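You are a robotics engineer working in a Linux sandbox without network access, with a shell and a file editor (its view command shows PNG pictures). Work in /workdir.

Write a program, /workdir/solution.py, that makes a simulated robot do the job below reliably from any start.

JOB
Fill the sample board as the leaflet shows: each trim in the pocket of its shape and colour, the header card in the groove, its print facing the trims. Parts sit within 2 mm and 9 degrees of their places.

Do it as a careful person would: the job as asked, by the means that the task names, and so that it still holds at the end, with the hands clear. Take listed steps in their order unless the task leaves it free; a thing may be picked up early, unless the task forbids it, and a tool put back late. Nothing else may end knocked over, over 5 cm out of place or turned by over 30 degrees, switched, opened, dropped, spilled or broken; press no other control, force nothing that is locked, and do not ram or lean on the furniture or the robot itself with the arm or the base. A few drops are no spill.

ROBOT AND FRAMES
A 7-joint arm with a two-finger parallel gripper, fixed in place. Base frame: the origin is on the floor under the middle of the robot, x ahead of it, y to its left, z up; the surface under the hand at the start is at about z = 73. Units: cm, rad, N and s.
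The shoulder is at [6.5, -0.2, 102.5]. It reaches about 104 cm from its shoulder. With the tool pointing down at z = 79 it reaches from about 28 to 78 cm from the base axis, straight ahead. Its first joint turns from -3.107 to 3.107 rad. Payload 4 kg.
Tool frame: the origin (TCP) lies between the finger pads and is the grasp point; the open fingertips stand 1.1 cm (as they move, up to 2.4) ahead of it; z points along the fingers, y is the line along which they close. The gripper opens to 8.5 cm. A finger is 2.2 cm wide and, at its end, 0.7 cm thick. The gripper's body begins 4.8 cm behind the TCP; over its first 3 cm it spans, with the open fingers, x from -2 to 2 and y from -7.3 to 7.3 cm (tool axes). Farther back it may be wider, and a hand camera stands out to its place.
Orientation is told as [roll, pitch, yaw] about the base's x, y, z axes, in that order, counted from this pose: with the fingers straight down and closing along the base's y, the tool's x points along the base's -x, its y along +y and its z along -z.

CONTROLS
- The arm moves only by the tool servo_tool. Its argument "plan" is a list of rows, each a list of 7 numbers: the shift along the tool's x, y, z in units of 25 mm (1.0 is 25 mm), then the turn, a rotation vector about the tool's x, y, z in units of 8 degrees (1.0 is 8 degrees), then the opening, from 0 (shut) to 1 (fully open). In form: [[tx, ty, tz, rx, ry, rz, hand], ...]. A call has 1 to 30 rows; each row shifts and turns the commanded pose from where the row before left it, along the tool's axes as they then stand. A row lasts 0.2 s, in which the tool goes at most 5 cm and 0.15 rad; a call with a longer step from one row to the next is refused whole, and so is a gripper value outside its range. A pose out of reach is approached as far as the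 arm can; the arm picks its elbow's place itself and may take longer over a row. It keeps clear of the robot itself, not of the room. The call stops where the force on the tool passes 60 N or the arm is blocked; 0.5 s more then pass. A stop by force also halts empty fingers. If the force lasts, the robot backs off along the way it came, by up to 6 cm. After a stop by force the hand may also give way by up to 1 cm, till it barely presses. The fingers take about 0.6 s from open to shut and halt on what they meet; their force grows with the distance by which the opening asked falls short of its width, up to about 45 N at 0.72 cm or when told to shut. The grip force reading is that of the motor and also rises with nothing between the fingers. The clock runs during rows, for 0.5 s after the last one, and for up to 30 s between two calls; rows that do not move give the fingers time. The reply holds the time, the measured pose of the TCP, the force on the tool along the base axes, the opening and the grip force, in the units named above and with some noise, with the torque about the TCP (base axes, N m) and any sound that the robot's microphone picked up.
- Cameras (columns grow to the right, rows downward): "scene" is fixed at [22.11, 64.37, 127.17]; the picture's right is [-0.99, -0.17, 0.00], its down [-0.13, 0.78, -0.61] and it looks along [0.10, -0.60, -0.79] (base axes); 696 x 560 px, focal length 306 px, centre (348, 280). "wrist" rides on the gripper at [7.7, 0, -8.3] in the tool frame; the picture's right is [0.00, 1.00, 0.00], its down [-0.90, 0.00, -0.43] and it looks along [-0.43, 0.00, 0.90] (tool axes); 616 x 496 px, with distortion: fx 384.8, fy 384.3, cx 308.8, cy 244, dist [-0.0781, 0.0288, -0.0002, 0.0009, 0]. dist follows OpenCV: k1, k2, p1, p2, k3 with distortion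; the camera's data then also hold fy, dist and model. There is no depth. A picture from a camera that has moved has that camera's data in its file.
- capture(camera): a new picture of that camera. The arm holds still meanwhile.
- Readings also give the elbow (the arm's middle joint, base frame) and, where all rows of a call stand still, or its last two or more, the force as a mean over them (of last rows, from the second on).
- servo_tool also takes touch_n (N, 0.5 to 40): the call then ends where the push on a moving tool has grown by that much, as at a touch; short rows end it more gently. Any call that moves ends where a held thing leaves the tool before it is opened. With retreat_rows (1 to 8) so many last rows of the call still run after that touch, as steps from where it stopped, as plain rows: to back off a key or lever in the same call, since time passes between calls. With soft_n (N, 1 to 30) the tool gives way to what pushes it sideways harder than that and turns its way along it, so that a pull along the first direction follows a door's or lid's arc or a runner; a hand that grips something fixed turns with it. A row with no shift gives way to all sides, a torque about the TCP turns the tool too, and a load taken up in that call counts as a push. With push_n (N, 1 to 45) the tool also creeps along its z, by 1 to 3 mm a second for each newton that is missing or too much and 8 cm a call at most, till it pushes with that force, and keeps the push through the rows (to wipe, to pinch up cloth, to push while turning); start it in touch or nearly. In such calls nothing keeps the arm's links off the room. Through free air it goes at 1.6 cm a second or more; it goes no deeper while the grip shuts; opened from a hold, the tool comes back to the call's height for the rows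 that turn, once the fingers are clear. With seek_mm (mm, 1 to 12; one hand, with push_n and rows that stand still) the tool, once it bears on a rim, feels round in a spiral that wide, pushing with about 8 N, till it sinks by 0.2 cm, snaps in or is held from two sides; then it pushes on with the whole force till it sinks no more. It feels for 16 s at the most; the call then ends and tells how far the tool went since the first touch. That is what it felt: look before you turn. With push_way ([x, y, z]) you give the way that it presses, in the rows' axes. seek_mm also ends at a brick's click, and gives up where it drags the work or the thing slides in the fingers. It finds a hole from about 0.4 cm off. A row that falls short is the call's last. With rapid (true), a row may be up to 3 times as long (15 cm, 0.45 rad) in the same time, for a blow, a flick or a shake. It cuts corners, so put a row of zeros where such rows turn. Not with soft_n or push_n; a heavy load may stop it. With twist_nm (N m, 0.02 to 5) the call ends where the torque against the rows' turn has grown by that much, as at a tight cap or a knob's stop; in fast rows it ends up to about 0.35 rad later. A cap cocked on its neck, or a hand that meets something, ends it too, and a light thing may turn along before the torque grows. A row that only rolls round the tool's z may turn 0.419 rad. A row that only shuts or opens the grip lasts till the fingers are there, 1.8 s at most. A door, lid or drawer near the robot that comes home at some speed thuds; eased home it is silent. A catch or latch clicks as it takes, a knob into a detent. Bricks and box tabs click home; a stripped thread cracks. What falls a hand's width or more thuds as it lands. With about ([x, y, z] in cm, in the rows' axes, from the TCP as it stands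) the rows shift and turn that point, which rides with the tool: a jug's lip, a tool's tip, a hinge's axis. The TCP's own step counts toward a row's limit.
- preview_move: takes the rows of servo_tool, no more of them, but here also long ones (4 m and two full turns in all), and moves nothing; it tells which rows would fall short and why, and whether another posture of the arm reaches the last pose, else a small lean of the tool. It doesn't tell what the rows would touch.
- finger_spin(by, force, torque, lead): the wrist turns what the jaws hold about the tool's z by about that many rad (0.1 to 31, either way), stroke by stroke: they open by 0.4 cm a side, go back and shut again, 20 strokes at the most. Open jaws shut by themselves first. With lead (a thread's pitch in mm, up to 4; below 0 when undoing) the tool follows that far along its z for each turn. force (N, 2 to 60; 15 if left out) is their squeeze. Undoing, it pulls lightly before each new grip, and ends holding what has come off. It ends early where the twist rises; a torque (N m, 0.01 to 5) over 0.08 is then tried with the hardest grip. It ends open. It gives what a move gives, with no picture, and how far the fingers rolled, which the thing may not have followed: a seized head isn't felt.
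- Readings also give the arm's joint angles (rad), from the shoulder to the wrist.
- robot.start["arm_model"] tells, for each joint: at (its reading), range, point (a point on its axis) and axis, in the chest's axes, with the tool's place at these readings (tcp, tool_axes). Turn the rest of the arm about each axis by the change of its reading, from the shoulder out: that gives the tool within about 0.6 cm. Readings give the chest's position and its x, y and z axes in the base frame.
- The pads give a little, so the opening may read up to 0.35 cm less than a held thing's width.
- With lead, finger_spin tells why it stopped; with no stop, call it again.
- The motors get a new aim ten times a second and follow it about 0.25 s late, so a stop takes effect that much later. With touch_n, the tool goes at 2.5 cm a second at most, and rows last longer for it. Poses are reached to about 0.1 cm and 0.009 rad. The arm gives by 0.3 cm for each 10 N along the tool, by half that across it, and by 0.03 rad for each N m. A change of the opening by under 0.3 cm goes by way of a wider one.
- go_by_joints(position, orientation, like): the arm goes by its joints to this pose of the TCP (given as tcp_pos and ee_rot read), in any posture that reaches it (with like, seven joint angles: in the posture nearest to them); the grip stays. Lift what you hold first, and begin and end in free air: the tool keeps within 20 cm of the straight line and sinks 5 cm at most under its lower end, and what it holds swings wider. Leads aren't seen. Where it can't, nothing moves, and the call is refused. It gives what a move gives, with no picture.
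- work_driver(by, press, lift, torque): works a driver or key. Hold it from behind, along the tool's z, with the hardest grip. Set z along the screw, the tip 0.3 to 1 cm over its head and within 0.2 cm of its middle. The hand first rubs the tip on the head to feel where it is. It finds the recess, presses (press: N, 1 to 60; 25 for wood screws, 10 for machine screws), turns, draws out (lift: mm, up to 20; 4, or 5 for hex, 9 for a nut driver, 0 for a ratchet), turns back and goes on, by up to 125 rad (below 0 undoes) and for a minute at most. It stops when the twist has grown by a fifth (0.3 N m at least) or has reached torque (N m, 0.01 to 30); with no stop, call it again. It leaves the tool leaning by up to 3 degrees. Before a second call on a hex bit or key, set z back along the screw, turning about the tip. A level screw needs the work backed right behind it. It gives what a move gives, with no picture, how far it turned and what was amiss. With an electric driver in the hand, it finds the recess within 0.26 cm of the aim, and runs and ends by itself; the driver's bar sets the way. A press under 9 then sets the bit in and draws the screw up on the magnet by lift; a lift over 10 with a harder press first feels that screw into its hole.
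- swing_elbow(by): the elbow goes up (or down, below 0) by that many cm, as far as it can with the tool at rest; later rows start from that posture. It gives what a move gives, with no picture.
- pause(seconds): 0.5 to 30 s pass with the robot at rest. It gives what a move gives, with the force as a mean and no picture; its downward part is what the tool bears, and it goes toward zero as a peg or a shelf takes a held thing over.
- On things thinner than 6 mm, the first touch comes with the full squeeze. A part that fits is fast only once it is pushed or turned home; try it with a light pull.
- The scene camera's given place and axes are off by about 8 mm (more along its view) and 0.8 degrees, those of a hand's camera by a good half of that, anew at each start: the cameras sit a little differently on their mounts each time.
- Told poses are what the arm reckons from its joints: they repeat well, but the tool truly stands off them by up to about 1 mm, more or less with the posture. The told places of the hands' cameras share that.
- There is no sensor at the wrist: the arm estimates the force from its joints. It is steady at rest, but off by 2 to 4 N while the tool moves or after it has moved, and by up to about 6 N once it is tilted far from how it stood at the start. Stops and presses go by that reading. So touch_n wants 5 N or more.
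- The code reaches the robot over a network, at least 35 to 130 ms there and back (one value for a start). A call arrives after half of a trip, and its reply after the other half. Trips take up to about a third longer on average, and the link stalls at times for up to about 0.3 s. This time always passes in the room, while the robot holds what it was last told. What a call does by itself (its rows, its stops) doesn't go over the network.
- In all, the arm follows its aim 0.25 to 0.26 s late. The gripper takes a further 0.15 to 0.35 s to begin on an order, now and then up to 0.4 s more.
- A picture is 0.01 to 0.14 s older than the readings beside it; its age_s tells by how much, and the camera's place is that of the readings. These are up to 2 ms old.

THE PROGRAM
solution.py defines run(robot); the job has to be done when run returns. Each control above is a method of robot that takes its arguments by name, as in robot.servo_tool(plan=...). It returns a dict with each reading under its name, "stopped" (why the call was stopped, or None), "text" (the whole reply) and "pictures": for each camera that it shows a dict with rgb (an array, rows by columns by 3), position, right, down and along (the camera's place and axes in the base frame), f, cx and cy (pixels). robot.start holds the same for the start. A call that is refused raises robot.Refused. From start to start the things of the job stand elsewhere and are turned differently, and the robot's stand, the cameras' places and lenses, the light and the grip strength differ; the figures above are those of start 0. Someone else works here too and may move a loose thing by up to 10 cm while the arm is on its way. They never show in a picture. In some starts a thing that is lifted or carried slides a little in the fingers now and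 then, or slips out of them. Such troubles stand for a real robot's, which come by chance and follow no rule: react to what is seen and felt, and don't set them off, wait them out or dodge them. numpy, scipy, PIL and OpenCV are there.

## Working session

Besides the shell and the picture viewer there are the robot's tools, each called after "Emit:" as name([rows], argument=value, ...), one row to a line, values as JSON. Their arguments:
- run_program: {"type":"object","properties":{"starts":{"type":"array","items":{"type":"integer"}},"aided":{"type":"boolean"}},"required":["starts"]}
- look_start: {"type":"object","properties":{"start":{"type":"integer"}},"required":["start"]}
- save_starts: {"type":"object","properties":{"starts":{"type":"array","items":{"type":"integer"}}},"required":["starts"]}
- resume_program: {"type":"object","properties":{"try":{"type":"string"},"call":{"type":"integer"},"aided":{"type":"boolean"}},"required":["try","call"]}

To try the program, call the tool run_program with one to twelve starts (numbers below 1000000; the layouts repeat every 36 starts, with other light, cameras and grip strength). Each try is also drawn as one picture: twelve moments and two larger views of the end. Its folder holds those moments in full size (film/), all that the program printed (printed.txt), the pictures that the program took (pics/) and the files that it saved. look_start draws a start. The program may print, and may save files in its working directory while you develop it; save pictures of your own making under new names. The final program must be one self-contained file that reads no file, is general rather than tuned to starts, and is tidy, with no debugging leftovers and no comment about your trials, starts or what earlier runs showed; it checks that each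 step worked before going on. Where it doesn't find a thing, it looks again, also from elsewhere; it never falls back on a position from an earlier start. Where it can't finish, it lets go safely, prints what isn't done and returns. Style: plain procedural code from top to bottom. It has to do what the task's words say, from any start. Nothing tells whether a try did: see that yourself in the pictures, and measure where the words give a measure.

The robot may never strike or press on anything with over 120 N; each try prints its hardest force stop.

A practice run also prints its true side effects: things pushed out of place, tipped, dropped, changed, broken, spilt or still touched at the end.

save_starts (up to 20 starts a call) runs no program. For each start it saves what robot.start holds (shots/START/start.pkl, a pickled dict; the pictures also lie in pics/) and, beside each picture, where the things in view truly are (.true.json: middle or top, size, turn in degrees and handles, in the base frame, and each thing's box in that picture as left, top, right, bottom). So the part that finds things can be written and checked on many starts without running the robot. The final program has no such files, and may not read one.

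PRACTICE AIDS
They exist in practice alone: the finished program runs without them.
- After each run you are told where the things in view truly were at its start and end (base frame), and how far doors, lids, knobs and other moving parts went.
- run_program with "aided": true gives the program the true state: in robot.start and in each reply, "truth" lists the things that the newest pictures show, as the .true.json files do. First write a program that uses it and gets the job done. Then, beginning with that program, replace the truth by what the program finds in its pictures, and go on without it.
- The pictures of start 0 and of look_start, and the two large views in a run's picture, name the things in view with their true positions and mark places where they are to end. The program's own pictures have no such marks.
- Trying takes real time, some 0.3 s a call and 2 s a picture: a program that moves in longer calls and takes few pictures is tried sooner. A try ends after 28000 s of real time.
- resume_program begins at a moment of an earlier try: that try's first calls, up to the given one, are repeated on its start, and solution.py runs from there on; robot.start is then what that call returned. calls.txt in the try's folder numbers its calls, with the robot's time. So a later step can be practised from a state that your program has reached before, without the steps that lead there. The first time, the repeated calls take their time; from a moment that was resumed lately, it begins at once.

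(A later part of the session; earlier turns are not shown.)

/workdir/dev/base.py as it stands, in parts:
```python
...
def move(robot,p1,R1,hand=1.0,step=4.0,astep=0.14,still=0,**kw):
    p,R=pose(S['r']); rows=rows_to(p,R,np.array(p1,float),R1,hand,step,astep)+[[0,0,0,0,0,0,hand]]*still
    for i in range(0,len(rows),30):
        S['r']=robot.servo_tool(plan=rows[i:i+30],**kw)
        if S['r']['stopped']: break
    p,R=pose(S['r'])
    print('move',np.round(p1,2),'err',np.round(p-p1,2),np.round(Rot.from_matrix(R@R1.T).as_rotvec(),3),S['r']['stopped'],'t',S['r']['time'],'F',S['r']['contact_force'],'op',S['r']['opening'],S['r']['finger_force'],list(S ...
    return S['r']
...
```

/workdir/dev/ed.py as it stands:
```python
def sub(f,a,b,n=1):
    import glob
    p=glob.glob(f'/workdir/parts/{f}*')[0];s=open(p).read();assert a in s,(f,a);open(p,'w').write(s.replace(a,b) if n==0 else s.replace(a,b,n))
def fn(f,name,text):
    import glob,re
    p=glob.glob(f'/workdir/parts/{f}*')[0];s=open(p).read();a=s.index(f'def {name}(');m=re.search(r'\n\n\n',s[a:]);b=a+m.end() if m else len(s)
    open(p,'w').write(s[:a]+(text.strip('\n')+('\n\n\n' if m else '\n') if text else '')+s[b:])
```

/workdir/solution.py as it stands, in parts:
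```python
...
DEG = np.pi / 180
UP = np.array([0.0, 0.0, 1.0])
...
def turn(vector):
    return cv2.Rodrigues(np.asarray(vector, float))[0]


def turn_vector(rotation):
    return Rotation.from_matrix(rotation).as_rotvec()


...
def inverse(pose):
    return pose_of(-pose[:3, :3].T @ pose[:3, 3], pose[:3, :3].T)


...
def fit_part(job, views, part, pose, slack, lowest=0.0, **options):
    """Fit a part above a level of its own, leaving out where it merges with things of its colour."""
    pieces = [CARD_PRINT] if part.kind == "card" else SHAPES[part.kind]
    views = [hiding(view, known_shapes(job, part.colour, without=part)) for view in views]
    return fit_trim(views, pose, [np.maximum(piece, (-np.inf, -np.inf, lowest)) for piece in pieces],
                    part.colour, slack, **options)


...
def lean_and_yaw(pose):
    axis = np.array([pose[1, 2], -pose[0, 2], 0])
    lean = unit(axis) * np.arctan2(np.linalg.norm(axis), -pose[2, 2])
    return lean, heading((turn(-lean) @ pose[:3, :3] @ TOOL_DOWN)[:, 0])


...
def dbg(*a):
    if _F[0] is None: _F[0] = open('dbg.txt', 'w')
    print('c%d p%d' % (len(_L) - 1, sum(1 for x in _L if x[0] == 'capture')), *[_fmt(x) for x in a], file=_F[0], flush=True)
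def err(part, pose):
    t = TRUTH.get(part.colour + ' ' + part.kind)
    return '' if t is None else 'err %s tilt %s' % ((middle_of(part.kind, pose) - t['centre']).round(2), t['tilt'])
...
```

```bash
cd /workdir && cat parts/60_plan.py parts/70_survey.py
```

```text
# ---------------------------------------------------------------- keeping clear and planning

# The things round the board as boxes: middle, size, and how far to stay off.
TRAY_BOXES = [((0, 0, 0), (12.6, 25.0, 2 * TRAY_FLOOR), 0.1)] + [
    box for side in (-1, 1) for box in (((6.0 * side, 0, 0), (0.9, 25.3, 2.2), 0.1),
                                        ((0, 12.2 * side, 0), (12.9, 0.9, 2.2), 0.1))]
BOXES = {"left tray": TRAY_BOXES, "right tray": TRAY_BOXES,
         "label box": [((0, 0, 0), (12.4, 11.0, 14.0), 0.5), ((0, -5.5, 0), (10.5, 3.0, 14.0), 0.5),
                       ((0, -4.0, 0), (6.4, 9.6, 15.0), 0.8)],
         "shirts": [((0, 0, 0), (19.0, 23.0, 8.4), 0.5)],
         "leaflet": [((0, 8.0, 10.0), (42.0, 16.0, 40.0), 0.6)],
         "holder": [((0, 0, 0), (15.4, 4.4, 1.6), 0.3), ((0, 0, 0), (15.4, 2.0, 3.6), 0.3)]}
BOARD_BOXES = [((0, 0, -0.9), (23.0, 19.0, 1.8), 0.1), ((0, GROOVE_Y, 0), (15.2, 1.8, 1.2), 0.1),
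               ((0, 0, -10 - FACE_HEIGHT), (400, 400, 20), 0.1)]
UNSEEN_BOXES = [((side * 75, 50, 0), (60, 60, 50), 0.5) for side in (-1, 1)]

# How high above a trim's underside the fingertips may take it, the best first.
RISES = {"drum lock": (0.7, 1.3), "twin lock": (0.7, 1.3), "bell end": (0.65, 0.9),
         "buckle": (0.62, 0.85)}
RISES_LYING = (0.25, 0.55)
PITCHES = np.r_[-40:20:10, 20:61:5] * DEG
PICK_PLAY = 1.3
RELEASE_PLAY = 0.7


def obstacles(job, without=None):
    """Everything that the hand has to keep off, as boxes whose upright edges may be rounded."""
    rows = [(job.board, *box, 0.0) for box in BOARD_BOXES + UNSEEN_BOXES]
    for name, pose in job.fixtures.items():
        lean = pose_of(rotation=LEAFLET_LEAN) if name == "leaflet" else np.eye(4)
        rows += [(pose @ lean, *box, 0.0) for box in BOXES[name]]
    for part in job.parts:
        if part is not without and part.pose is not None:
            size = SIZES[part.kind]
            margin = 0.5 if part.kind == "card" else 0.08 if part.seated else 0.25
            rows.append((part.pose, UP * size[2] / 2, size, margin, size[0] / 2 * (part.kind in ROUND)))
    poses, middles, sizes, margins, radii = zip(*rows)
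    return SimpleNamespace(
        frames=np.array([inverse(pose @ pose_of(middle)) for pose, middle in zip(poses, middles)]),
        halves=np.array(sizes) / 2 - np.outer(radii, (1, 1, 0)),
        margins=np.array(margins), radii=np.array(radii))


@lru_cache(maxsize=64)
def hand_points(opening):
    """Points on the fingers, cameras and wrist in the tool frame, each with the room it needs."""
    sections = finger_sections(opening)[::-1]
    fingers = []
    for z in sections[-1, 0] - np.r_[0:2:0.5, 2:10:1.0]:
        width, *sides = (np.interp(z, sections[:, 0], column) for column in sections.T[1:])
        fingers += product(np.linspace(-width, width, 5), np.outer((-1, 1), sides).ravel(), [z])
    wrist = [(*way * 4.9, z) for way in COMPASS[::2] for z in np.arange(-8.3, -36, -2.3)]
    ticks = np.linspace(-2.2, 2.2, 4)
    camera = carry(CAMERA_MOUNT, list(product(ticks, ticks, (0, -1.5, -3))))
    module = list(product((5.0, 8.0), 2.1 * ticks, (-15.0, -17.0, -19.5)))
    points = np.vstack([fingers, wrist, camera, module])
    return np.c_[points, np.clip(-0.12 * (points[:, 2] + 1), 0, 0.5)]


def part_points(kind, pose):
    """Points on the box round a part, in the form that hand_points has."""
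    length, width, height = SIZES[kind]
    points = carry(pose, list(product(np.linspace(-length / 2, length / 2, int(length) + 2),
                                      (-width / 2, 0, width / 2), (0, height))))
    return np.c_[points, np.zeros(len(points))]


def gaps(solids, pose, points):
    """The room left between each obstacle and the points at a pose."""
    frames = solids.frames @ pose
    beyond = abs(frames[:, :3, :3] @ points[:, :3].T + frames[:, :3, 3:]) - solids.halves[..., None]
    x, y, z = beyond.swapaxes(0, 1)

    def join(a, b):
        return np.sqrt(np.maximum(a, 0) ** 2 + np.maximum(b, 0) ** 2) + np.minimum(np.maximum(a, b), 0)

    return (join(join(x, y) - solids.radii[:, None], z) - points[:, 3]).min(1) - solids.margins


def awkwardness(job, solids, pose, points):
    """A cost for the hand at a pose: small with room to spare, and over 10 where it is too tight."""
    joint = last_joint(job.arm, pose)
    if joint is None or last_joint(job.arm, shifted(pose, 6 * UP)) is None:
        return np.inf
    room = gaps(solids, pose, points)
    if (room < -0.7 * solids.margins).any():
        return np.inf
    crowding = 2 * (np.maximum(1 - room / 0.8, 0) ** 2).sum()
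    return 0.04 * joint ** 2 + crowding + (10 - 30 * room.min()) * (room.min() < 0)


def closing_ways(kind, pose):
    """The yaws of the hand at which the fingers close squarely on a trim, with its width there."""
    if kind not in ROUND:
        return [(heading(pose[:, axis]) + side * np.pi / 2, SIZES[kind][axis])
                for axis in (0, 1) for side in (-1, 1) if abs(pose[2, axis]) < 0.6]
    if abs(pose[2, 2]) > 0.99:
        return [(heading(way), SIZES[kind][0]) for way in COMPASS]
    return [(heading(side * pose[:, 2]), SIZES[kind][0]) for side in (-1, 1)]


def grips_on(kind, pose, purpose):
    """Ways to take a trim, each with the tilt after which it rests again.

    A trim that is only to go elsewhere may be taken askew: the closing pads turn it square.
    """
    corners = carry(pose, np.vstack(SHAPES[kind]))
    body = carry(pose, UP * min(0.4 * SIZES[kind][2], 1.0))
    standing = abs(pose[2, 2]) > 0.7
    rises = RISES[kind] if standing else RISES_LYING
    skews = (0, -15, 15, -30, 30) if purpose == "elsewhere" and not (standing and kind in ROUND) else (0,)
    for (yaw, width), pitch, rise in product(closing_ways(kind, pose), PITCHES, rises):
        ahead, axis, _ = turn(UP * yaw).T
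        lean = np.arctan2(pose[:3, 2] @ ahead, pose[2, 2])
        quarters = round(lean / (np.pi / 2))
        tilt = (quarters - (purpose == "upright") * np.sign(quarters)) * np.pi / 2 - lean
        if not -46 * DEG < pitch + tilt < 61 * DEG:
            continue
        tool = hand_pose(body, yaw, pitch)
        tip = body + tool[:3, 0] * 1.1 * np.clip(pitch / (45 * DEG), -1, 1)
        tip[2] = corners[:, 2].min() + rise + 1.1 * abs(np.sin(pitch))
        if abs(tilt) > 45 * DEG:
            next_up = turn(-tilt * axis) @ UP
            needed = (corners @ next_up).min() + 0.3 + 1.1 * abs(np.sin(pitch + tilt))
            tip += ahead * (needed - tip @ next_up) / (ahead @ next_up)
        tool[:3, 3] = tip - tool[:3, 2] * tip_reach(width)
        cost = 2 * abs(pitch) + 2 * max(-pitch, 0) + (pitch + tilt) ** 2 + 1.5 * rises.index(rise)
        for skew in np.array(skews) * DEG:
            opening = (width + 2.2 * abs(np.sin(skew))) / np.cos(skew) + PICK_PLAY
            yield SimpleNamespace(cost=cost + 10 * abs(skew), width=width, opening=round(opening, 2),
                                  pick=level_pose(body, skew) @ shifted(tool, -body),
                                  hold=inverse(pose) @ tool, tilt=turn(tilt * axis))


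def free_spots(job, solids, near):
    """Spots on the trays and in front of the board where a trim can be put down, nearest first."""
    spots = [carry(pose, (0, y, TRAY_FLOOR)) for name, pose in job.fixtures.items() if "tray" in name
             for y in np.arange(-8, 8.1, 2)]
    spots.sort(key=lambda spot: np.linalg.norm(spot - near))
    spots += [carry(job.board, (x, -14, -FACE_HEIGHT)) for x in np.arange(-9, 9.1, 3)]
    probe = np.array([(*way * radius, 0.5, 0) for way in COMPASS for radius in (0.5, 2.0, 3.5)])
    return [spot for spot in spots if gaps(solids, pose_of(spot), probe).min() > 0]


def pocket_goals(job, part, pose, grip):
    """The trim's poses in its pocket, each with a cost for the turn that leads there."""
    place = place_of(job, part)
    for way in COMPASS[::1 if part.kind in ROUND else 12]:
        goal = place @ level_pose((0, 0, 0), heading(way))
        if part.kind in ROUND:
            goal = goal @ level_pose((0, 0, 0), -heading(grip.hold[:, 1]))
        yield 0.05 * apart(pose, goal)[1], goal


def spot_goals(part, pose, tilt, spots):
    """The trim's poses when it is put down on the free spots."""
    for (rank, spot), way in product(enumerate(spots), COMPASS[::2]):
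        goal = pose_of(rotation=turn(UP * heading(way)) @ tilt @ pose[:3, :3])
        lowest = carry(goal, np.vstack(SHAPES[part.kind]))[:, 2].min()
        yield 0.1 * rank, shifted(goal, spot - np.r_[middle_of(part.kind, goal)[:2], lowest])


def moves_for(job, part, pose, purpose):
    """Moves that bring a trim to its "pocket", put it down more "upright" or just "elsewhere"."""
    solids = obstacles(job, without=part)
    spots = [] if purpose == "pocket" else free_spots(job, solids, pose[:3, 3])
    grips = list(grips_on(part.kind, pose, purpose))
    for grip in grips:
        grip.cost += awkwardness(job, solids, grip.pick, hand_points(grip.opening))
    moves, useful = [], 0
    for grip in sorted((grip for grip in grips if grip.cost < np.inf), key=lambda grip: grip.cost):
        goals = (pocket_goals(job, part, pose, grip) if purpose == "pocket"
                 else spot_goals(part, pose, grip.tilt, spots))
        points = hand_points(grip.width + RELEASE_PLAY)
        found = [SimpleNamespace(pick=grip.pick, put=goal @ grip.hold, goal=goal, final=purpose == "pocket",
                                 width=grip.width, opening=grip.opening,
                                 cost=grip.cost + cost + awkwardness(job, solids, goal @ grip.hold, points))
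                 for cost, goal in goals]
        moves += [move for move in found if move.cost < np.inf]
        useful += any(move.cost - grip.cost < 10 for move in found)
        if useful >= (20 if purpose == "pocket" else 3):
            break
    return sorted(moves, key=lambda move: move.cost)


def plan_move(job, part):
    """The next move for a trim: straight on toward its pocket if it can, else by way of a free spot."""
    def onward(pose):
        return moves_for(job, part, pose, "pocket" if pose[2, 2] > 0.99 else "upright")[:1]

    moves = onward(part.pose)
    if not moves or moves[0].cost > 12:
        for detour in moves_for(job, part, part.pose, "elsewhere")[:60:3]:
            if any(move.cost < 12 for move in onward(detour.goal)):
                detour.cost += 4
                moves.append(detour)
                break
    return min(moves, key=lambda move: move.cost, default=None)


def route(job, goal, points, solids):
    """Up, across at the lowest height that is clear of everything, and down."""
    start = job.aim
    spin = yaw_change(job, start, goal)
    for z in max(start[2, 3], goal[2, 3]) + np.arange(0, 30, 1.0):
        first, last = (shifted(pose, UP * (z - pose[2, 3])) for pose in (start, goal))
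        if all(gaps(solids, pose, points).min() > 0.8 for pose in [first] + line(first, last, 1.0, spin)):
            break
    return line(start, first, 3.0) + [first] + line(first, last, spin=spin) + [last] + line(last, goal, 2.5)


def travel(job, goal, held=None):
    """Go to a pose, if need be by way of the middle of the board. True if the hand got there."""
    points = hand_points(max(job.opening, job.reply["opening"]))
    if held is not None:
        points = np.vstack([points, part_points(held.kind, held.in_hand)])
    solids = obstacles(job, without=held)
    if send(job, route(job, goal, points, solids) + [goal]):
        return True
    if held is not None and not holding(job, held):
        return False
    middle = job.board[:3, 3]
    hub = hand_pose(middle + 16 * UP, heading(job.arm.shoulder - middle))
    return (send(job, route(job, hub, points, solids))
            and send(job, route(job, goal, points, solids) + [goal]))


def view_of(job, target, distance, yaw=None, pitch=25 * DEG):
    """Look at a target from the free viewpoint nearest to the wanted one."""
    yaw = heading(job.arm.shoulder - target) if yaw is None else yaw
    job.opening = FULL_OPENING
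    solids, points = obstacles(job), hand_points(FULL_OPENING)
    changes = sorted(product(range(-180, 180, 15), range(-30, 31, 5), (0, 4, 8, 14)),
                     key=lambda change: abs(change[0]) + 6 * abs(change[1]) + 12 * change[2])
    for spin, lean, farther in changes:
        pose = hand_pose((0, 0, 0), yaw + spin * DEG, pitch + lean * DEG)
        pose = shifted(pose, target - carry(pose @ CAMERA_MOUNT, UP * (distance + farther)))
        if last_joint(job.arm, pose) is not None and gaps(solids, pose, points).min() > 3:
            travel(job, pose)
            break
    return look(job)


# ---------------------------------------------------------------- looking round

SURVEY = ((0, -12), (-24, -12), (-24, 3), (-24, 18), (0, 17), (22, 18), (22, 3), (22, -12))
OUTSKIRTS = ((42, -14), (42, 22), (10, 20), (-10, 20), (-42, 18), (-42, -12))


def assume_board(job, board):
    """Take a pose for the board, and keep clear of where things may stand round it."""
    job.board, job.table_z = board, board[2, 3] - FACE_HEIGHT
    job.fixtures = {name: board @ pose_of((*side, -FACE_HEIGHT)) for name, (_, side, _) in FIXTURES.items()}


def find_board(job):
    """Find the board from high above, where the scene camera shows it or else along the table."""
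    face_z, scene = ROUGH_TABLE_Z + FACE_HEIGHT, job.robot.start["pictures"]["scene"]
    assume_board(job, spot_board(make_view(scene, told_pose(scene)), face_z)[1])
    sweep = [np.r_[job.arm.shoulder[:2] + 48 * COMPASS[index], face_z] for index in (4, 2, 0, -2, -4)]
    for spot in [job.board[:3, 3]] + sweep:
        view = view_of(job, spot, 41)
        score, board = spot_board(view, face_z, spot[:2], (40, 40))
        dbg("find", score, board[:3, 3])  #DBG
        if score > 0.45 and fit_rims(view, board) is not None:
            assume_board(job, board)
            return True
    return False


def measure_board(job):
    """Feel the height of the board's face and calibrate the hand's camera on it. Gives the views."""
    middle, side = job.board[:3, 3], 1 if job.reply["joint angles"][6] > 0 else -1
    yaw = heading(job.arm.shoulder - middle)
    views = [view_of(job, middle, distance, yaw + side * spin * DEG, pitch * DEG)
             for spin, pitch, distance in ((130, 0, 25), (60, 5, 23), (0, 20, 25), (-60, 0, 23), (-130, 5, 23))]
    near = round(heading(job.board[:, 0]) / DEG)
    guesses = [spot_board(view, middle[2], middle[:2], (22, 22), range(near - 8, near + 9, 4))[1]
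               for view in views]
    job.mount, board, _ = calibrate(views, guesses, job.board)
    assume_board(job, board)
    job.opening = 0.0
    travel(job, hand_pose(carry(board, (0, -0.25, tip_reach(0) + 1.5)), lean_and_yaw(job.aim)[1]))
    set_opening(job, 0.0)
    rise = job.tool[2, 3] - tip_reach(0) - board[2, 3] if feel_down(job, 2.9) else 0.0
    dbg("face", rise, job.reply["contact_force"])  #DBG
    glide(job, shifted(job.aim, 6 * UP))
    job.mount, board, _ = calibrate(views, [board] * len(views), shifted(board, rise * UP))
    assume_board(job, board)
    return views


def survey(job):
    """Measure the board and find what stands and lies round it. True if the pictures agree."""
    near = measure_board(job)
    wide = [view_of(job, carry(job.board, (*spot, -FACE_HEIGHT)), 33) for spot in SURVEY]
    job.mount, board, miss = calibrate(near + wide, [job.board] * len(near + wide), job.board)
    dbg("calib", job.mount[:3, 3], board[:3, 3], miss)  #DBG
    assume_board(job, board)
    job.columns = column_colours(near, board)
    for name, (shape, _, mix) in FIXTURES.items():
        job.fixtures[name] = fit_fixture(wide, job.fixtures[name], shape, mix)[0]
    card, contrast = fit_fixture(near + wide, board @ pose_of((0, 15, -1)), CARD_PRINT, PRINT_MIX)
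    dbg("card", card[:3, 3], contrast, {n: (inverse(board) @ p)[:2, 3] for n, p in job.fixtures.items()})  #DBG
    job.parts[-1].pose = card if contrast > 0.3 else job.fixtures["holder"] @ pose_of(HOLDER_FLOOR * UP)
    job.fixtures["holder"] = shifted(job.parts[-1].pose, -HOLDER_FLOOR * UP)
    spot_trims(job, near + wide)
    return miss < 0.8


def inspect(job, part):
    """Look at a trim from three sides to tell how it lies, which may be askew or on something."""
    middle = middle_of(part.kind, part.pose)
    yaw = heading(job.arm.shoulder - middle)
    views = [view_of(job, middle, 20, yaw + spin * DEG, pitch * DEG)
             for spin, pitch in ((55, 0), (0, 45), (-55, 0))]
    if check_seat(job, views, part):
        return
    first, part.pose = part.pose, None
    spot_trims(job, views)
    start = first if part.pose is None else part.pose
    level, share = fit_part(job, views, part, start, sliding(part.kind, start))
    askew, askew_share = fit_part(job, views, part, start, (0.5, 0.5, 0.5, 0.3, 0.3, 0.3),
                                  reaches=(12, 8, 5, 3, 2))
    dbg("inspect", share, askew_share, level[2, :3], askew[2, :3], err(part, level), err(part, askew))  #DBG
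    part.pose = askew if askew_share > share + 0.12 else level
    if max(share, askew_share) < 0.45:
        part.pose = None


def search_for(job, part):
    """Look for a trim where it was last, then all over the table. True if it turns up."""
    spots = [carry(job.board, (*spot, -FACE_HEIGHT)) for spot in SURVEY + OUTSKIRTS]
    last = np.r_[job.tool[:2, 3], job.table_z]
    for spot in [last] + sorted(spots, key=lambda spot: np.linalg.norm(spot - last)):
        view = view_of(job, spot, 30)
        spot_trims(job, [view])
        if part.pose is not None:
            inspect(job, part)
        if part.pose is not None:
            return True
    return False
```

```bash
cd /workdir && cat parts/80_act.py parts/90_run.py dev/tail.py dev/build.sh dev/ed.py dev/ld.py
```

```text
# ---------------------------------------------------------------- moving the trims

HOVER = 3.5
SUNK = 0.17


def holding(job, part):
    return job.reply["opening"] > part.width - 0.5 and "left" not in str(job.reply["stopped"])


def let_go(job, play=RELEASE_PLAY):
    """Open a little and draw the fingers straight up."""
    set_opening(job, job.reply["opening"] + play)
    send(job, [shifted(job.aim, rise * UP) for rise in (0.2, 0.6, 1.2, 2.2, HOVER, HOVER)])


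def sees_in_place(job, view, part, reaches):
    """Refine a lying trim's pose from a close view. True if it is still about where it was."""
    pose, share = fit_part(job, [view], part, part.pose, sliding(part.kind, part.pose), reaches=reaches)
    distance, angle = apart(pose, part.pose)
    dbg("see", share, pose[:2, 3] - part.pose[:2, 3], angle / DEG, err(part, pose))  #DBG
    part.pose = pose if share > 0.5 else None
    return share > 0.5 and distance < 0.5 and angle < 15 * DEG


def between_pads(job, part):
    """A part's pose in the tool frame once the pads have centred it and turned it square to them."""
    pose = inverse(job.tool) @ part.pose
    middle = middle_of(part.kind, pose) * (1, 0, 1)
    axis = pose[:3, 2 if part.kind in ROUND else abs(pose[1, :3]).argmax()]
    square = unit(axis * ((1, 0, 1) if part.kind in ROUND else (0, 1, 0)))
    rotation = turn(unit(np.cross(axis, square)) * np.arccos(min(axis @ square, 1))) @ pose[:3, :3]
    return pose_of(middle - rotation[:, 2] * SIZES[part.kind][2] / 2, rotation)


def pick_up(job, part, move):
    """Take a trim as planned, looking at it on the way down. True if it is in the fingers."""
    grip = inverse(part.pose) @ move.pick
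    job.opening = move.opening
    if not travel(job, shifted(move.pick, HOVER * UP)):
        return False
    view = look(job)
    there = sees_in_place(job, view, part, (10, 5, 3, 2))
    known = [other.pose for other in job.parts]
    spot_trims(job, [view])
    if not there or any(other.pose is not pose for other, pose in zip(job.parts, known)):
        return False
    tool = part.pose @ grip
    glide(job, shifted(tool, HOVER * UP))
    if (not feel_down(job, HOVER, 0.4, force=8) and sees_in_place(job, look(job), part, (6, 3, 2))
            and apart(part.pose @ grip, job.tool)[0] < 0.4):
        set_opening(job, 0.0)
        dbg("closed", job.reply["opening"], job.reply["contact_force"])  #DBG
        if abs(job.reply["opening"] - move.width) < 0.45:
            part.in_hand, part.width = between_pads(job, part), job.reply["opening"]
            return True
        set_opening(job, move.opening)
    glide(job, shifted(tool, HOVER * UP), 2.0)
    return False


def track_held(job, view, part):
    """Bring the held trim's pose up to date: it may have slid along the pads or swung between them."""
    before, axes = job.tool @ part.in_hand, turn(UP * lean_and_yaw(job.tool)[1])
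    part.pose, best = before, 0.1
    for swing, reaches in ((0, (4, 2)), (0, (20, 10, 5, 2)), (0.2, (20, 10, 5, 2))):
        pose, share = fit_part(job, [view], part, before, (0.3, 0, 0, 0, swing, 0), axes=axes, reaches=reaches)
        if share > best + 0.2:
            dbg("held", swing, reaches[0], share, (pose[:3, 3] - before[:3, 3]) @ axes[:, 0], turn_vector(pose[:3, :3] @ before[:3, :3].T) @ axes[:, 1] / DEG, err(part, pose))  #DBG
            part.pose, best = pose, share
    part.in_hand = inverse(job.tool) @ part.pose


def seated_tool(job, part):
    """The tool's pose with the held part in its place, by the least turn."""
    place = place_of(job, part)
    spin = heading((inverse(place) @ job.tool @ part.in_hand)[:, 0])
    if part.kind not in ROUND:
        spin -= wrap(spin, np.pi)
    return place @ level_pose((0, 0, 0), spin) @ inverse(part.in_hand)


def lower_into(job, tool, depth, spread):
    """Sink the held part toward the tool's goal. Gives how far the tool stays above that.

    Where the part meets the rim, it is rubbed lightly round an ellipse with the half axes in spread.
    """
    glide(job, shifted(tool, (job.aim[2, 3] - tool[2, 3]) * UP), 0.3)
    if not feel_down(job, max(job.aim[2, 3] - tool[2, 3] - depth - 0.3, 0.1), 0.15, force=7):
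        above = shifted(tool, (depth + 0.25) * UP)
        send(job, [above] + line(above, shifted(tool, -0.1 * UP), 0.08), pressing=True, touch_n=5)
    height = job.tool[2, 3] - tool[2, 3]
    dbg("  sunk", job.tool[:3, 3] - tool[:3, 3], job.reply["contact_force"])  #DBG
    if height < SUNK:
        return height
    rows = int(np.linalg.norm(spread[0]) * 250)
    spiral = [shifted(tool, (1 - t) * np.array([np.cos(t * rows / 2.5), np.sin(t * rows / 2.5)]) @ spread
                      + (height - 0.08 - 0.07 * t) * UP) for t in np.linspace(0, 1, rows)]
    send(job, spiral, pressing=True, touch_n=14)
    dbg("  rubbed", job.tool[:3, 3] - tool[:3, 3], job.reply["contact_force"])  #DBG
    glide(job, shifted(tool, (job.tool[2, 3] - tool[2, 3]) * UP))
    send(job, line(job.aim, shifted(tool, (min(height - depth, 0) - 0.1) * UP), 0.08), pressing=True, touch_n=5)
    dbg("  sunk again", job.tool[:3, 3] - tool[:3, 3], job.reply["contact_force"])  #DBG
    return job.tool[2, 3] - tool[2, 3]


def put_in_pocket(job, part, tool):
    """Carry the held trim to its pocket and seat it. True if it went in and was let go."""
    if not travel(job, shifted(tool, (POCKET_DEPTH + 1.2) * UP), part):
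        return False
    for radius in (0.12, 0.12, 0.2, 0.12, 0.24, 0.2):
        if not holding(job, part):
            return False
        view = look(job)
        track_held(job, view, part)
        follow_board(job, view)
        height = lower_into(job, seated_tool(job, part), POCKET_DEPTH, radius * np.eye(3)[:2])
        look(job)  #DBG
        dbg("  low", err(part, job.tool @ part.in_hand))  #DBG
        if height < SUNK and holding(job, part):
            let_go(job)
            view = look(job)
            part.pose = place_of(job, part)
            follow_board(job, view)
            if not check_seat(job, [view], part):
                inspect(job, part)
            return True
        part.in_hand = inverse(job.tool) @ shifted(job.tool @ part.in_hand, (POCKET_DEPTH - height) * UP)
        glide(job, shifted(job.aim, 0.8 * UP), 0.4)
    return False


def put_down(job, part, tool):
    """Set the held trim down where the tool's pose says, by touch."""
    if not travel(job, shifted(tool, 1.2 * UP), part):
        return False
    feel_down(job, 1.7)
    dbg("put down", job.tool[:3, 3] - tool[:3, 3], job.reply["contact_force"])  #DBG
    part.pose = job.tool @ part.in_hand
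    let_go(job, PICK_PLAY)
    inspect(job, part)
    return True


def give_up_hold(job, part):
    """Put the trim down on a free spot if it is still held, to be looked for afresh."""
    part.pose = None
    if not holding(job, part):
        return
    solids, points = obstacles(job), hand_points(part.width + PICK_PLAY)
    pose = job.tool @ part.in_hand
    goals = spot_goals(part, pose, np.eye(3), free_spots(job, solids, pose[:3, 3]))
    tools = [(cost, goal @ inverse(part.in_hand)) for cost, goal in goals]
    tools.sort(key=lambda pair: pair[0] + awkwardness(job, solids, pair[1], points))
    if not tools or not put_down(job, part, tools[0][1]) and holding(job, part):
        feel_down(job, 12, 0.2)
        let_go(job)


def place_trim(job, part):
    for _ in range(9):
        if part.pose is None and not search_for(job, part) or part.seated:
            return
        move = plan_move(job, part)
        dbg("PLAN", part.colour, part.kind, job.reply["time"], carry(inverse(job.board), part.pose[:3, 3]), part.pose[2, 2], move and (move.final, move.cost, move.width, np.arcsin(move.tool[2, 0]) / DEG))  #DBG
        if move is None:
            return
        if not pick_up(job, part, move):
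            continue
        if not (put_in_pocket if move.final else put_down)(job, part, move.put):
            give_up_hold(job, part)


# ---------------------------------------------------------------- moving the card

CARD_TOP = rectangle_rim(0, 0, 14.0, 0.3, 0.04, outward=-1) + (0, 0, 5.5, 0, 0, 0)


def find_card(job, card):
    """Measure the card on its print, from either side of where it should be. True if it is seen."""
    holder = job.fixtures["holder"] @ pose_of(HOLDER_FLOOR * UP)
    for guess in (card.pose, place_of(job, card), holder, holder @ level_pose((0, 0, 0), np.pi)):
        view = view_of(job, carry(guess, (0, -2, 2)), 24, heading(guess[:, 1]), -12 * DEG)
        card.pose = fit_fixture([view], guess, CARD_PRINT, PRINT_MIX)[0]
        pose, share = fit_part(job, [view], card, card.pose, (0.3, 0.3, 0.03, 0, 0.03, 0.03), axes=guess[:3, :3])
        dbg("find card", share, pose[:3, 3] - card.pose[:3, 3], err(card, pose))  #DBG
        if share > 0.5:
            card.pose = pose
            follow_board(job, view)
            check_seat(job, [view], card)
            return True
    return False


def card_grip(job, card):
    """The best hold on the card's top edge, with the camera just over one end, in the card's frame."""
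    solids, points = obstacles(job, without=card), hand_points(0.3 + PICK_PLAY)
    options = []
    for yaw, pitch in product((0, np.pi), np.arange(-20, 31, 10) * DEG):
        grip = hand_pose((np.cos(yaw), 0, 3.7), yaw, pitch) @ pose_of(-UP * tip_reach(0.3))
        options.append((6 * abs(pitch) + sum(awkwardness(job, solids, pose @ grip, points)
                                             for pose in (card.pose, place_of(job, card))), grip))
    return min(options, key=lambda option: option[0])[1]


def track_card(job, view, card, pose):
    """Refine the card's pose on the end of its top edge under the camera. True if it shows there."""
    side = np.sign(view.tool[:3, 0] @ pose[:3, 0])
    fit = fit_rims(view, pose, CARD_TOP[CARD_TOP[:, 0] * side > 4.5], (10, 5, 3, 2))
    dbg("top edge", None if fit is None else ((inverse(pose) @ fit)[:3, 3], apart(pose, fit)[1] / DEG, err(card, fit)))  #DBG
    if fit is not None:
        end = carry(inverse(pose), at_height(view, [project(view, carry(fit, (7 * side, 0, 5.5)))],
                                             carry(pose, (7 * side, 0, 5.5))[2])[0])
        pose = pose @ pose_of((end[0] - 7 * side, 0, 0))
        dbg("  end", end, err(card, pose))  #DBG
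    card.pose, card.in_hand = pose, inverse(view.tool) @ pose
    return fit is not None


def pick_up_card(job, card):
    grip = card_grip(job, card)
    job.opening = 0.3 + PICK_PLAY
    tool = card.pose @ grip
    if not travel(job, shifted(tool, HOVER * UP)) or not track_card(job, look(job), card, card.pose):
        return False
    if not feel_down(job, HOVER, 0.3, force=7):
        card.width = 0.3
        set_opening(job, 0.0)
        view = look(job)
        dbg("closed", job.reply["opening"], job.reply["contact_force"])  #DBG
        if track_card(job, view, card, view.tool @ inverse(grip)):
            return glide(job, shifted(job.aim, 1.5 * UP), 0.3)
    let_go(job, PICK_PLAY)
    return False


def put_in_groove(job, card):
    """Carry the held card over the groove and lower it in."""
    if travel(job, shifted(place_of(job, card) @ inverse(card.in_hand), (GROOVE_DEPTH + 1.0) * UP), card):
        for radius in (0.12, 0.2, 0.12, 0.3):
            glide(job, shifted(job.aim, 0.6 * UP), 0.4)
            view = look(job)
            track_card(job, view, card, job.tool @ card.in_hand)
            follow_board(job, view)
            tool = place_of(job, card) @ inverse(card.in_hand)
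            if lower_into(job, tool, GROOVE_DEPTH, (job.board[:3, :2] * (radius, 0.03)).T) < SUNK:
                break
    card.pose = job.tool @ card.in_hand
    let_go(job, PICK_PLAY)


def place_card(job, card):
    for _ in range(6):
        if not find_card(job, card) or card.seated:
            return
        if pick_up_card(job, card):
            put_in_groove(job, card)


# ---------------------------------------------------------------- the job

def check_board(job):
    """Look over the whole board, and closely at any trim that doesn't seem to be in its place."""
    doubtful = [part for part in job.parts[:-1] if part.seated]
    for spin in (70 * DEG, -70 * DEG):
        view = view_of(job, job.board[:3, 3], 28, heading(job.board[:, 1]) + spin, 0.0)
        follow_board(job, view)
        doubtful = [part for part in doubtful if not check_seat(job, [view], part)]
    for part in doubtful:
        inspect(job, part)


def fill_board(job):
    for _ in range(3):
        for part in job.parts:
            if not part.seated:
                (place_card if part.kind == "card" else place_trim)(job, part)
        check_board(job)
        if all(part.seated for part in job.parts):
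            return


def run(robot):
    start = robot.start
    tool = tool_pose(start)
    parts = [SimpleNamespace(kind=kind, colour=colour, pose=None, seated=False, in_hand=None, width=None)
             for kind, colour in [*product(KINDS, COLOURS), ("card", "header")]]
    job = SimpleNamespace(robot=robot, reply=start, arm=measure_arm(start), tool=tool, aim=tool, parts=parts,
                          opening=FULL_OPENING, mount=inverse(tool) @ told_pose(start["pictures"]["wrist"]))
    JOB.append(job)  #DBG
    if find_board(job) and survey(job):
        fill_board(job)
    else:
        print("The sample board was not found.")
    for part in parts:
        if not part.seated:
            print(f"Not done: the {part.colour} {part.kind} is not in its place.")


# ---- development only: record every reply
import pickle as _pk, time as _tm, traceback as _tb
np.set_printoptions(suppress=True, precision=3, linewidth=250, legacy='1.25')
_run = run
TRUTH = {}
JOB = []
BUDGET = 560
_T0 = _tm.time()
_L = []
_F = [None]
def _fmt(a):
    if isinstance(a, (float, np.floating)): return '%.3f' % a
    if isinstance(a, tuple): return '(' + ' '.join(_fmt(x) for x in a) + ')'
    return str(a)
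def dbg(*a):
    if _F[0] is None: _F[0] = open('dbg.txt', 'w')
    print('c%d p%d' % (len(_L) - 1, sum(1 for x in _L if x[0] == 'capture')), *[_fmt(x) for x in a], file=_F[0], flush=True)
def err(part, pose):
    t = TRUTH.get(part.colour + ' ' + part.kind)
    return '' if t is None else 'err %s tilt %s' % ((middle_of(part.kind, pose) - t['centre']).round(2), t['tilt'])
class _Rec:
    def __init__(s, robot):
        s.r = robot; s.start = robot.start; s.Refused = robot.Refused; s.keep('start', {}, robot.start)
    def keep(s, name, kw, r):
        d = dict(r); d['pictures'] = {c: {k: v for k, v in p.items() if k != 'rgb'} for c, p in r.get('pictures', {}).items()}
        if name == 'capture' and JOB:
            d['job'] = _pk.dumps({k: v for k, v in vars(JOB[0]).items() if k not in ('robot', 'reply')} | {'reply': {k: v for k, v in JOB[0].reply.items() if k != 'pictures'}})
        _L.append((name, kw, d))
        if r.get('pictures'):
            for t in r.get('truth') or []: TRUTH[t['name']] = t
    def __getattr__(s, name):
        def f(**kw):
            if len(_L) > BUDGET or _tm.time() - _T0 > 1500: raise RuntimeError('budget')
            r = getattr(s.r, name)(**kw); s.keep(name, kw, r); return r
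        return f
def run(robot):
    rec = _Rec(robot); t = _tm.time()
    try: _run(rec)
    finally:
        _pk.dump(_L, open('log.pkl', 'wb')); print('real', round(_tm.time() - t), 'cpu', round(_tm.process_time()))
cd /workdir; cat parts/[0-9]*.py dev/tail.py > solution.py
(cat parts/[0-9]*.py; printf '\ndef dbg(*a): print(*a)\ndef err(*a): return ""\nJOB=[]\n') > dev/sol.py
cat parts/[0-9]*.py | grep -v '#DBG' > dev/final.py
def sub(f,a,b,n=1):
    import glob
    p=glob.glob(f'/workdir/parts/{f}*')[0];s=open(p).read();assert a in s,(f,a);open(p,'w').write(s.replace(a,b) if n==0 else s.replace(a,b,n))
def fn(f,name,text):
    import glob,re
    p=glob.glob(f'/workdir/parts/{f}*')[0];s=open(p).read();a=s.index(f'def {name}(');m=re.search(r'\n\n\n',s[a:]);b=a+m.end() if m else len(s)
    open(p,'w').write(s[:a]+(text.strip('\n')+('\n\n\n' if m else '\n') if text else '')+s[b:])
from sol import *
import sol,pickle,time,json,glob,sys
from mont import mont
np.set_printoptions(suppress=True,precision=2,linewidth=200,legacy='1.25')
def bgr(v): return v.rgb.clip(0,255).astype(np.uint8)[:,:,::-1].copy()
def quiet(): sol.dbg=lambda *a:None
class Run:
    def __init__(s,d):
        s.d=glob.glob(f'/workdir/runs/{d}')[0];s.L=pickle.load(open(s.d+'/log.pkl','rb'));s.cap=[None]+[i for i,x in enumerate(s.L) if x[0]=='capture']
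        s.pics=sorted(glob.glob(s.d+'/pics/*wrist.png'),key=lambda f:int(f.split('/')[-1].split('_')[0]));s.lines=open(s.d+'/dbg.txt').read().split('\n')
    def __call__(s,p):
        d=s.L[s.cap[p]][2];job=SimpleNamespace(**pickle.loads(d['job']));pic=dict(d['pictures']['wrist']);pic['rgb']=cv2.imread(s.pics[p])[:,:,::-1]
        if not hasattr(job,'mount'): job.mount=CAMERA_MOUNT@job.correction
        job.robot=SimpleNamespace(capture=lambda camera:{'pictures':{'wrist':pic}})
        v=look(job);v.truth={t['name']:t for t in d.get('truth') or []};v.raw=pic['rgb']
        job.P={q.colour+' '+q.kind:q for q in job.parts}
        return job,v
def crop(v,pose,pieces,colour,k=3,h=65,gain=1.,marks=True,text=''):
    c=project(v,carry(pose,np.vstack(pieces).mean(0))).round()
    M=np.array([[k,0,k*(h-c[0])],[0,k,k*(h-c[1])]],float);im=cv2.warpAffine((bgr(v)*gain).clip(0,255).astype(np.uint8),M,(int(2*h*k),int(2*h*k)),flags=cv2.INTER_CUBIC)
    if marks:
        S=silhouette(v,pose,pieces,2);hid=~in_sight(v,S[1])
        for p,hh in zip(S[1],hid): cv2.circle(im,tuple((M@[*p,1]).round().astype(int)),1,(255,255,0) if hh else (255,255,255),-1)
        for p in trim_edges(v,pose,pieces,colour,3)[0][1]: cv2.circle(im,tuple((M@[*p,1]).round().astype(int)),1,(255,0,255),-1)
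    cv2.putText(im,text,(3,14),0,.5,(0,0,255),1)
    return im
```

```bash
cd /workdir/dev && python - <<'E'
from ed import *
sub('80','np.arcsin(move.tool[2, 0])','np.arcsin(move.pick[2, 0])')
fn('80','track_held','''
def track_held(job, view, part, swing):
    """Bring the held trim's pose up to date: it may have slid along the pads or swung between them."""
    before, axes = job.tool @ part.in_hand, turn(UP * lean_and_yaw(job.tool)[1])
    part.pose, needed = before, 0.3
    for slack, reaches in ((0, (4, 2)), (0, (20, 10, 5, 2)), (swing, (20, 10, 5, 2))):
        pose, share = fit_part(job, [view], part, before, (0.3, 0, 0, 0, slack, 0), axes=axes, reaches=reaches)
        dbg("held", slack, reaches[0], share, (pose[:3, 3] - before[:3, 3]) @ axes[:, 0], turn_vector(pose[:3, :3] @ before[:3, :3].T) @ axes[:, 1] / DEG, err(part, pose), "TAKEN" * bool(share > needed))  #DBG
        if share > needed:
            part.pose = pose
        needed = max(needed, share + 0.25, 0.6)
    part.in_hand = inverse(job.tool) @ part.pose
''')
sub('80','''    for radius in (0.12, 0.12, 0.2, 0.12, 0.24, 0.2):''','''    for radius, swing in ((0.12, 0), (0.12, 0), (0.2, 0.2), (0.12, 0.2), (0.24, 0.2)):''')
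sub('80','track_held(job, view, part)\n        follow','track_held(job, view, part, swing)\n        follow')
sub('80','''    part.pose = pose if share > 0.5 else None
    return share > 0.5 and''','''    part.pose = pose if share > 0.38 else None
    return part.pose is not None and''')
E
sh build.sh; python -m pyflakes ../solution.py 2>/dev/null; python -c "import ast;ast.parse(open('/workdir/solution.py').read())"; ls ../runs | tail -5; df -h /workdir | tail -1
```

```text
006_start7
006_start9
007_start3
007_start7
008_start3
/dev/vda        252G  4.1G   78G   5% /
```

Emit:
run_program(starts=[3,7], aided=true)

```text
start 3: the program crashed; ended at 1006 s after 560 calls; force stops 0; side effects: trim buckle green is still touched; picture: runs/009_start3/film.png
truly, at the start (base frame, cm): red buckle middle [32.0, -11.8, 73.6], turned -78.0 degrees; yellow buckle middle [30.0, 4.7, 73.6], turned 7.0 degrees; green buckle middle [37.5, 29.3, 73.6], turned -100.0 degrees; blue buckle middle [47.6, -30.2, 74.0], turned 152.0 degrees; red bell end middle [65.7, -28.8, 74.0], turned 54.0 degrees; yellow bell end middle [44.4, 18.4, 74.4], turned -23.0 degrees; green bell end middle [66.2, 22.8, 74.0], turned -177.0 degrees; blue bell end middle [33.5, -31.3, 74.0], turned 51.0 degrees; red twin lock middle [28.1, 13.8, 74.3], turned -2.0 degrees; yellow twin lock middle [65.4, 26.6, 74.3], turned 31.0 degrees; green twin lock middle [52.6, 25.2, 74.3], turned 177.0 degrees; blue twin lock middle [29.4, -26.2, 74.3], turned -179.0 degrees; red drum lock middle [40.9, -22.3, 74.8], turned 76.0 degrees; yellow drum lock middle [31.3, 20.0, 74.4], turned -72.0 degrees; green drum lock middle [29.8, -5.2, 74.4], turned -148.0 degrees; blue drum lock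 middle [38.1, -27.2, 74.8], turned 64.0 degrees
truly, at the end (base frame, cm): red buckle middle [41.0, 4.1, 75.0], turned -91.0 degrees; yellow buckle middle [40.1, -1.3, 75.3], turned 89.0 degrees; green buckle middle [40.9, -6.7, 75.6], turned -90.0 degrees; blue buckle middle [47.7, -30.2, 74.0], turned 152.0 degrees; yellow bell end middle [45.1, -1.3, 75.4], turned -23.0 degrees; green bell end middle [45.0, -6.7, 75.4], turned 169.0 degrees; blue bell end middle [45.1, -12.2, 75.4], turned 51.0 degrees; yellow twin lock middle [48.6, -1.3, 75.7], turned -90.0 degrees; green twin lock middle [48.5, -6.7, 75.7], turned -90.0 degrees; blue twin lock middle [48.5, -12.2, 75.7], turned -90.0 degrees; yellow drum lock middle [52.1, -1.3, 75.8], turned -72.0 degrees; green drum lock middle [52.1, -6.8, 75.8], turned -148.0 degrees; blue drum lock middle [52.0, -12.1, 75.8], turned 64.0 degrees; header card middle [61.6, -3.8, 76.5], turned -93.0 degrees; sample board middle [47.1, -4.0, 74.2], turned -90.0 degrees; card holder middle [61.6, -3.8, 73.9], turned -93.0 degrees
real 678 cpu 34
Traceback (most recent call last):
  File "solution.py", line 1473, in run
    try: _run(rec)
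         ~~~~^^^^^
  File "solution.py", line 1428, in run
    fill_board(job)
    ~~~~~~~~~~^^^^^
  File "solution.py", line 1413, in fill_board
    (place_card if part.kind == "card" else place_trim)(job, part)
    ~~~~~~~~~~~~~~~~~~~~~~~~~~~~~~~~~~~~~~~~~~~~~~~~~~~^^^^^^^^^^^
  File "solution.py", line 1306, in place_trim
    if not (put_in_pocket if move.final else put_down)(job, part, move.put):
           ~~~~~~~~~~~~~~~~~~~~~~~~~~~~~~~~~~~~~~~~~~~^^^^^^^^^^^^^^^^^^^^^
  File "solution.py", line 1253, in put_in_pocket
    height = lower_into(job, seated_tool(job, part), POCKET_DEPTH, radius * np.eye(3)[:2])
  File "solution.py", line 1227, in lower_into
    send(job, [above] + line(above, shifted(tool, -0.1 * UP), 0.08), pressing=True, touch_n=5)
    ~~~~^^^^^^^^^^^^^^^^^^^^^^^^^^^^^^^^^^^^^^^^^^^^^^^^^^^^^^^^^^^^^^^^^^^^^^^^^^^^^^^^^^^^^^
  File "solution.py", line 744, in send
    job.reply = job.robot.servo_tool(plan=rows, **options)
                ~~~~~~~~~~~~~~~~~~~~^^^^^^^^^^^^^^^^^^^^^^
  File "solution.py", line 1468, in f
    if len(_L) > BUDGET or _tm.time() - _T0 > 1500: raise RuntimeError('budget')
                                                    ^^^^^^^^^^^^^^^^^^^^^^^^^^^^
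RuntimeError: budget

start 7: the program crashed; ended at 1006 s after 560 calls; force stops 0; side effects: none; picture: runs/009_start7/film.png
truly, at the start (base frame, cm): red buckle middle [56.7, 8.4, 74.0], turned -128.0 degrees; yellow buckle middle [37.3, 43.6, 74.0], turned 144.0 degrees; green buckle middle [19.0, 33.6, 73.6], turned 104.0 degrees; blue buckle middle [48.8, 2.6, 73.6], turned -31.0 degrees; red bell end middle [60.7, 0.3, 74.0], turned -54.0 degrees; yellow bell end middle [42.6, 9.9, 74.0], turned 44.0 degrees; blue bell end middle [66.4, 29.3, 74.0], turned 10.0 degrees; red twin lock middle [15.8, 41.0, 74.3], turned 155.0 degrees; yellow twin lock middle [30.4, 22.0, 74.3], turned 82.0 degrees; green twin lock middle [35.8, 17.9, 74.3], turned 20.0 degrees; blue twin lock middle [82.1, 23.3, 74.3], turned 76.0 degrees; red drum lock middle [68.4, 32.6, 74.4], turned 46.0 degrees; yellow drum lock middle [47.2, 50.9, 74.4], turned 135.0 degrees; green drum lock middle [75.7, 14.7, 74.4], turned -179.0 degrees; blue drum lock middle [67.8, 17.9, 74.8], turned -63.0 degrees; header card middle [58.9, 38.7, 76.5], turned -56.0 degrees
truly, at the end (base frame, cm): red buckle middle [36.8, 28.5, 75.0], turned -45.0 degrees; yellow buckle middle [40.7, 24.7, 75.0], turned 135.0 degrees; green buckle middle [44.5, 20.9, 75.0], turned 135.0 degrees; blue buckle middle [48.3, 17.1, 75.0], turned -45.0 degrees; red bell end middle [39.7, 31.4, 75.4], turned 5.0 degrees; yellow bell end middle [43.6, 27.5, 75.4], turned 44.0 degrees; green bell end middle [37.4, 62.9, 74.0], turned -4.0 degrees; blue bell end middle [51.1, 19.9, 75.4], turned -19.0 degrees; red twin lock middle [42.1, 33.8, 75.7], turned 135.0 degrees; yellow twin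 lock middle [45.9, 30.0, 75.7], turned 135.0 degrees; green twin lock middle [49.8, 26.2, 75.7], turned -45.0 degrees; blue twin lock middle [53.6, 22.3, 75.7], turned 135.0 degrees; red drum lock middle [44.6, 36.3, 75.8], turned 46.0 degrees; yellow drum lock middle [48.4, 32.5, 75.8], turned 135.0 degrees; green drum lock middle [52.3, 28.7, 75.8], turned -89.0 degrees; blue drum lock middle [56.1, 24.9, 75.8], turned -63.0 degrees
real 602 cpu 48
Traceback (most recent call last):
  File "solution.py", line 1473, in run
    try: _run(rec)
         ~~~~^^^^^
  File "solution.py", line 1428, in run
    fill_board(job)
    ~~~~~~~~~~^^^^^
  File "solution.py", line 1413, in fill_board
    (place_card if part.kind == "card" else place_trim)(job, part)
    ~~~~~~~~~~~~~~~~~~~~~~~~~~~~~~~~~~~~~~~~~~~~~~~~~~~^^^^^^^^^^^
  File "solution.py", line 1304, in place_trim
    if not pick_up(job, part, move):
           ~~~~~~~^^^^^^^^^^^^^^^^^
  File "solution.py", line 1184, in pick_up
    glide(job, shifted(tool, HOVER * UP))
    ~~~~~^^^^^^^^^^^^^^^^^^^^^^^^^^^^^^^^
  File "solution.py", line 760, in glide
    return send(job, line(job.aim, pose, step) + [pose])
  File "solution.py", line 744, in send
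    job.reply = job.robot.servo_tool(plan=rows, **options)
                ~~~~~~~~~~~~~~~~~~~~^^^^^^^^^^^^^^^^^^^^^^
  File "solution.py", line 1468, in f
    if len(_L) > BUDGET or _tm.time() - _T0 > 1500: raise RuntimeError('budget')
                                                    ^^^^^^^^^^^^^^^^^^^^^^^^^^^^
RuntimeError: budget
```

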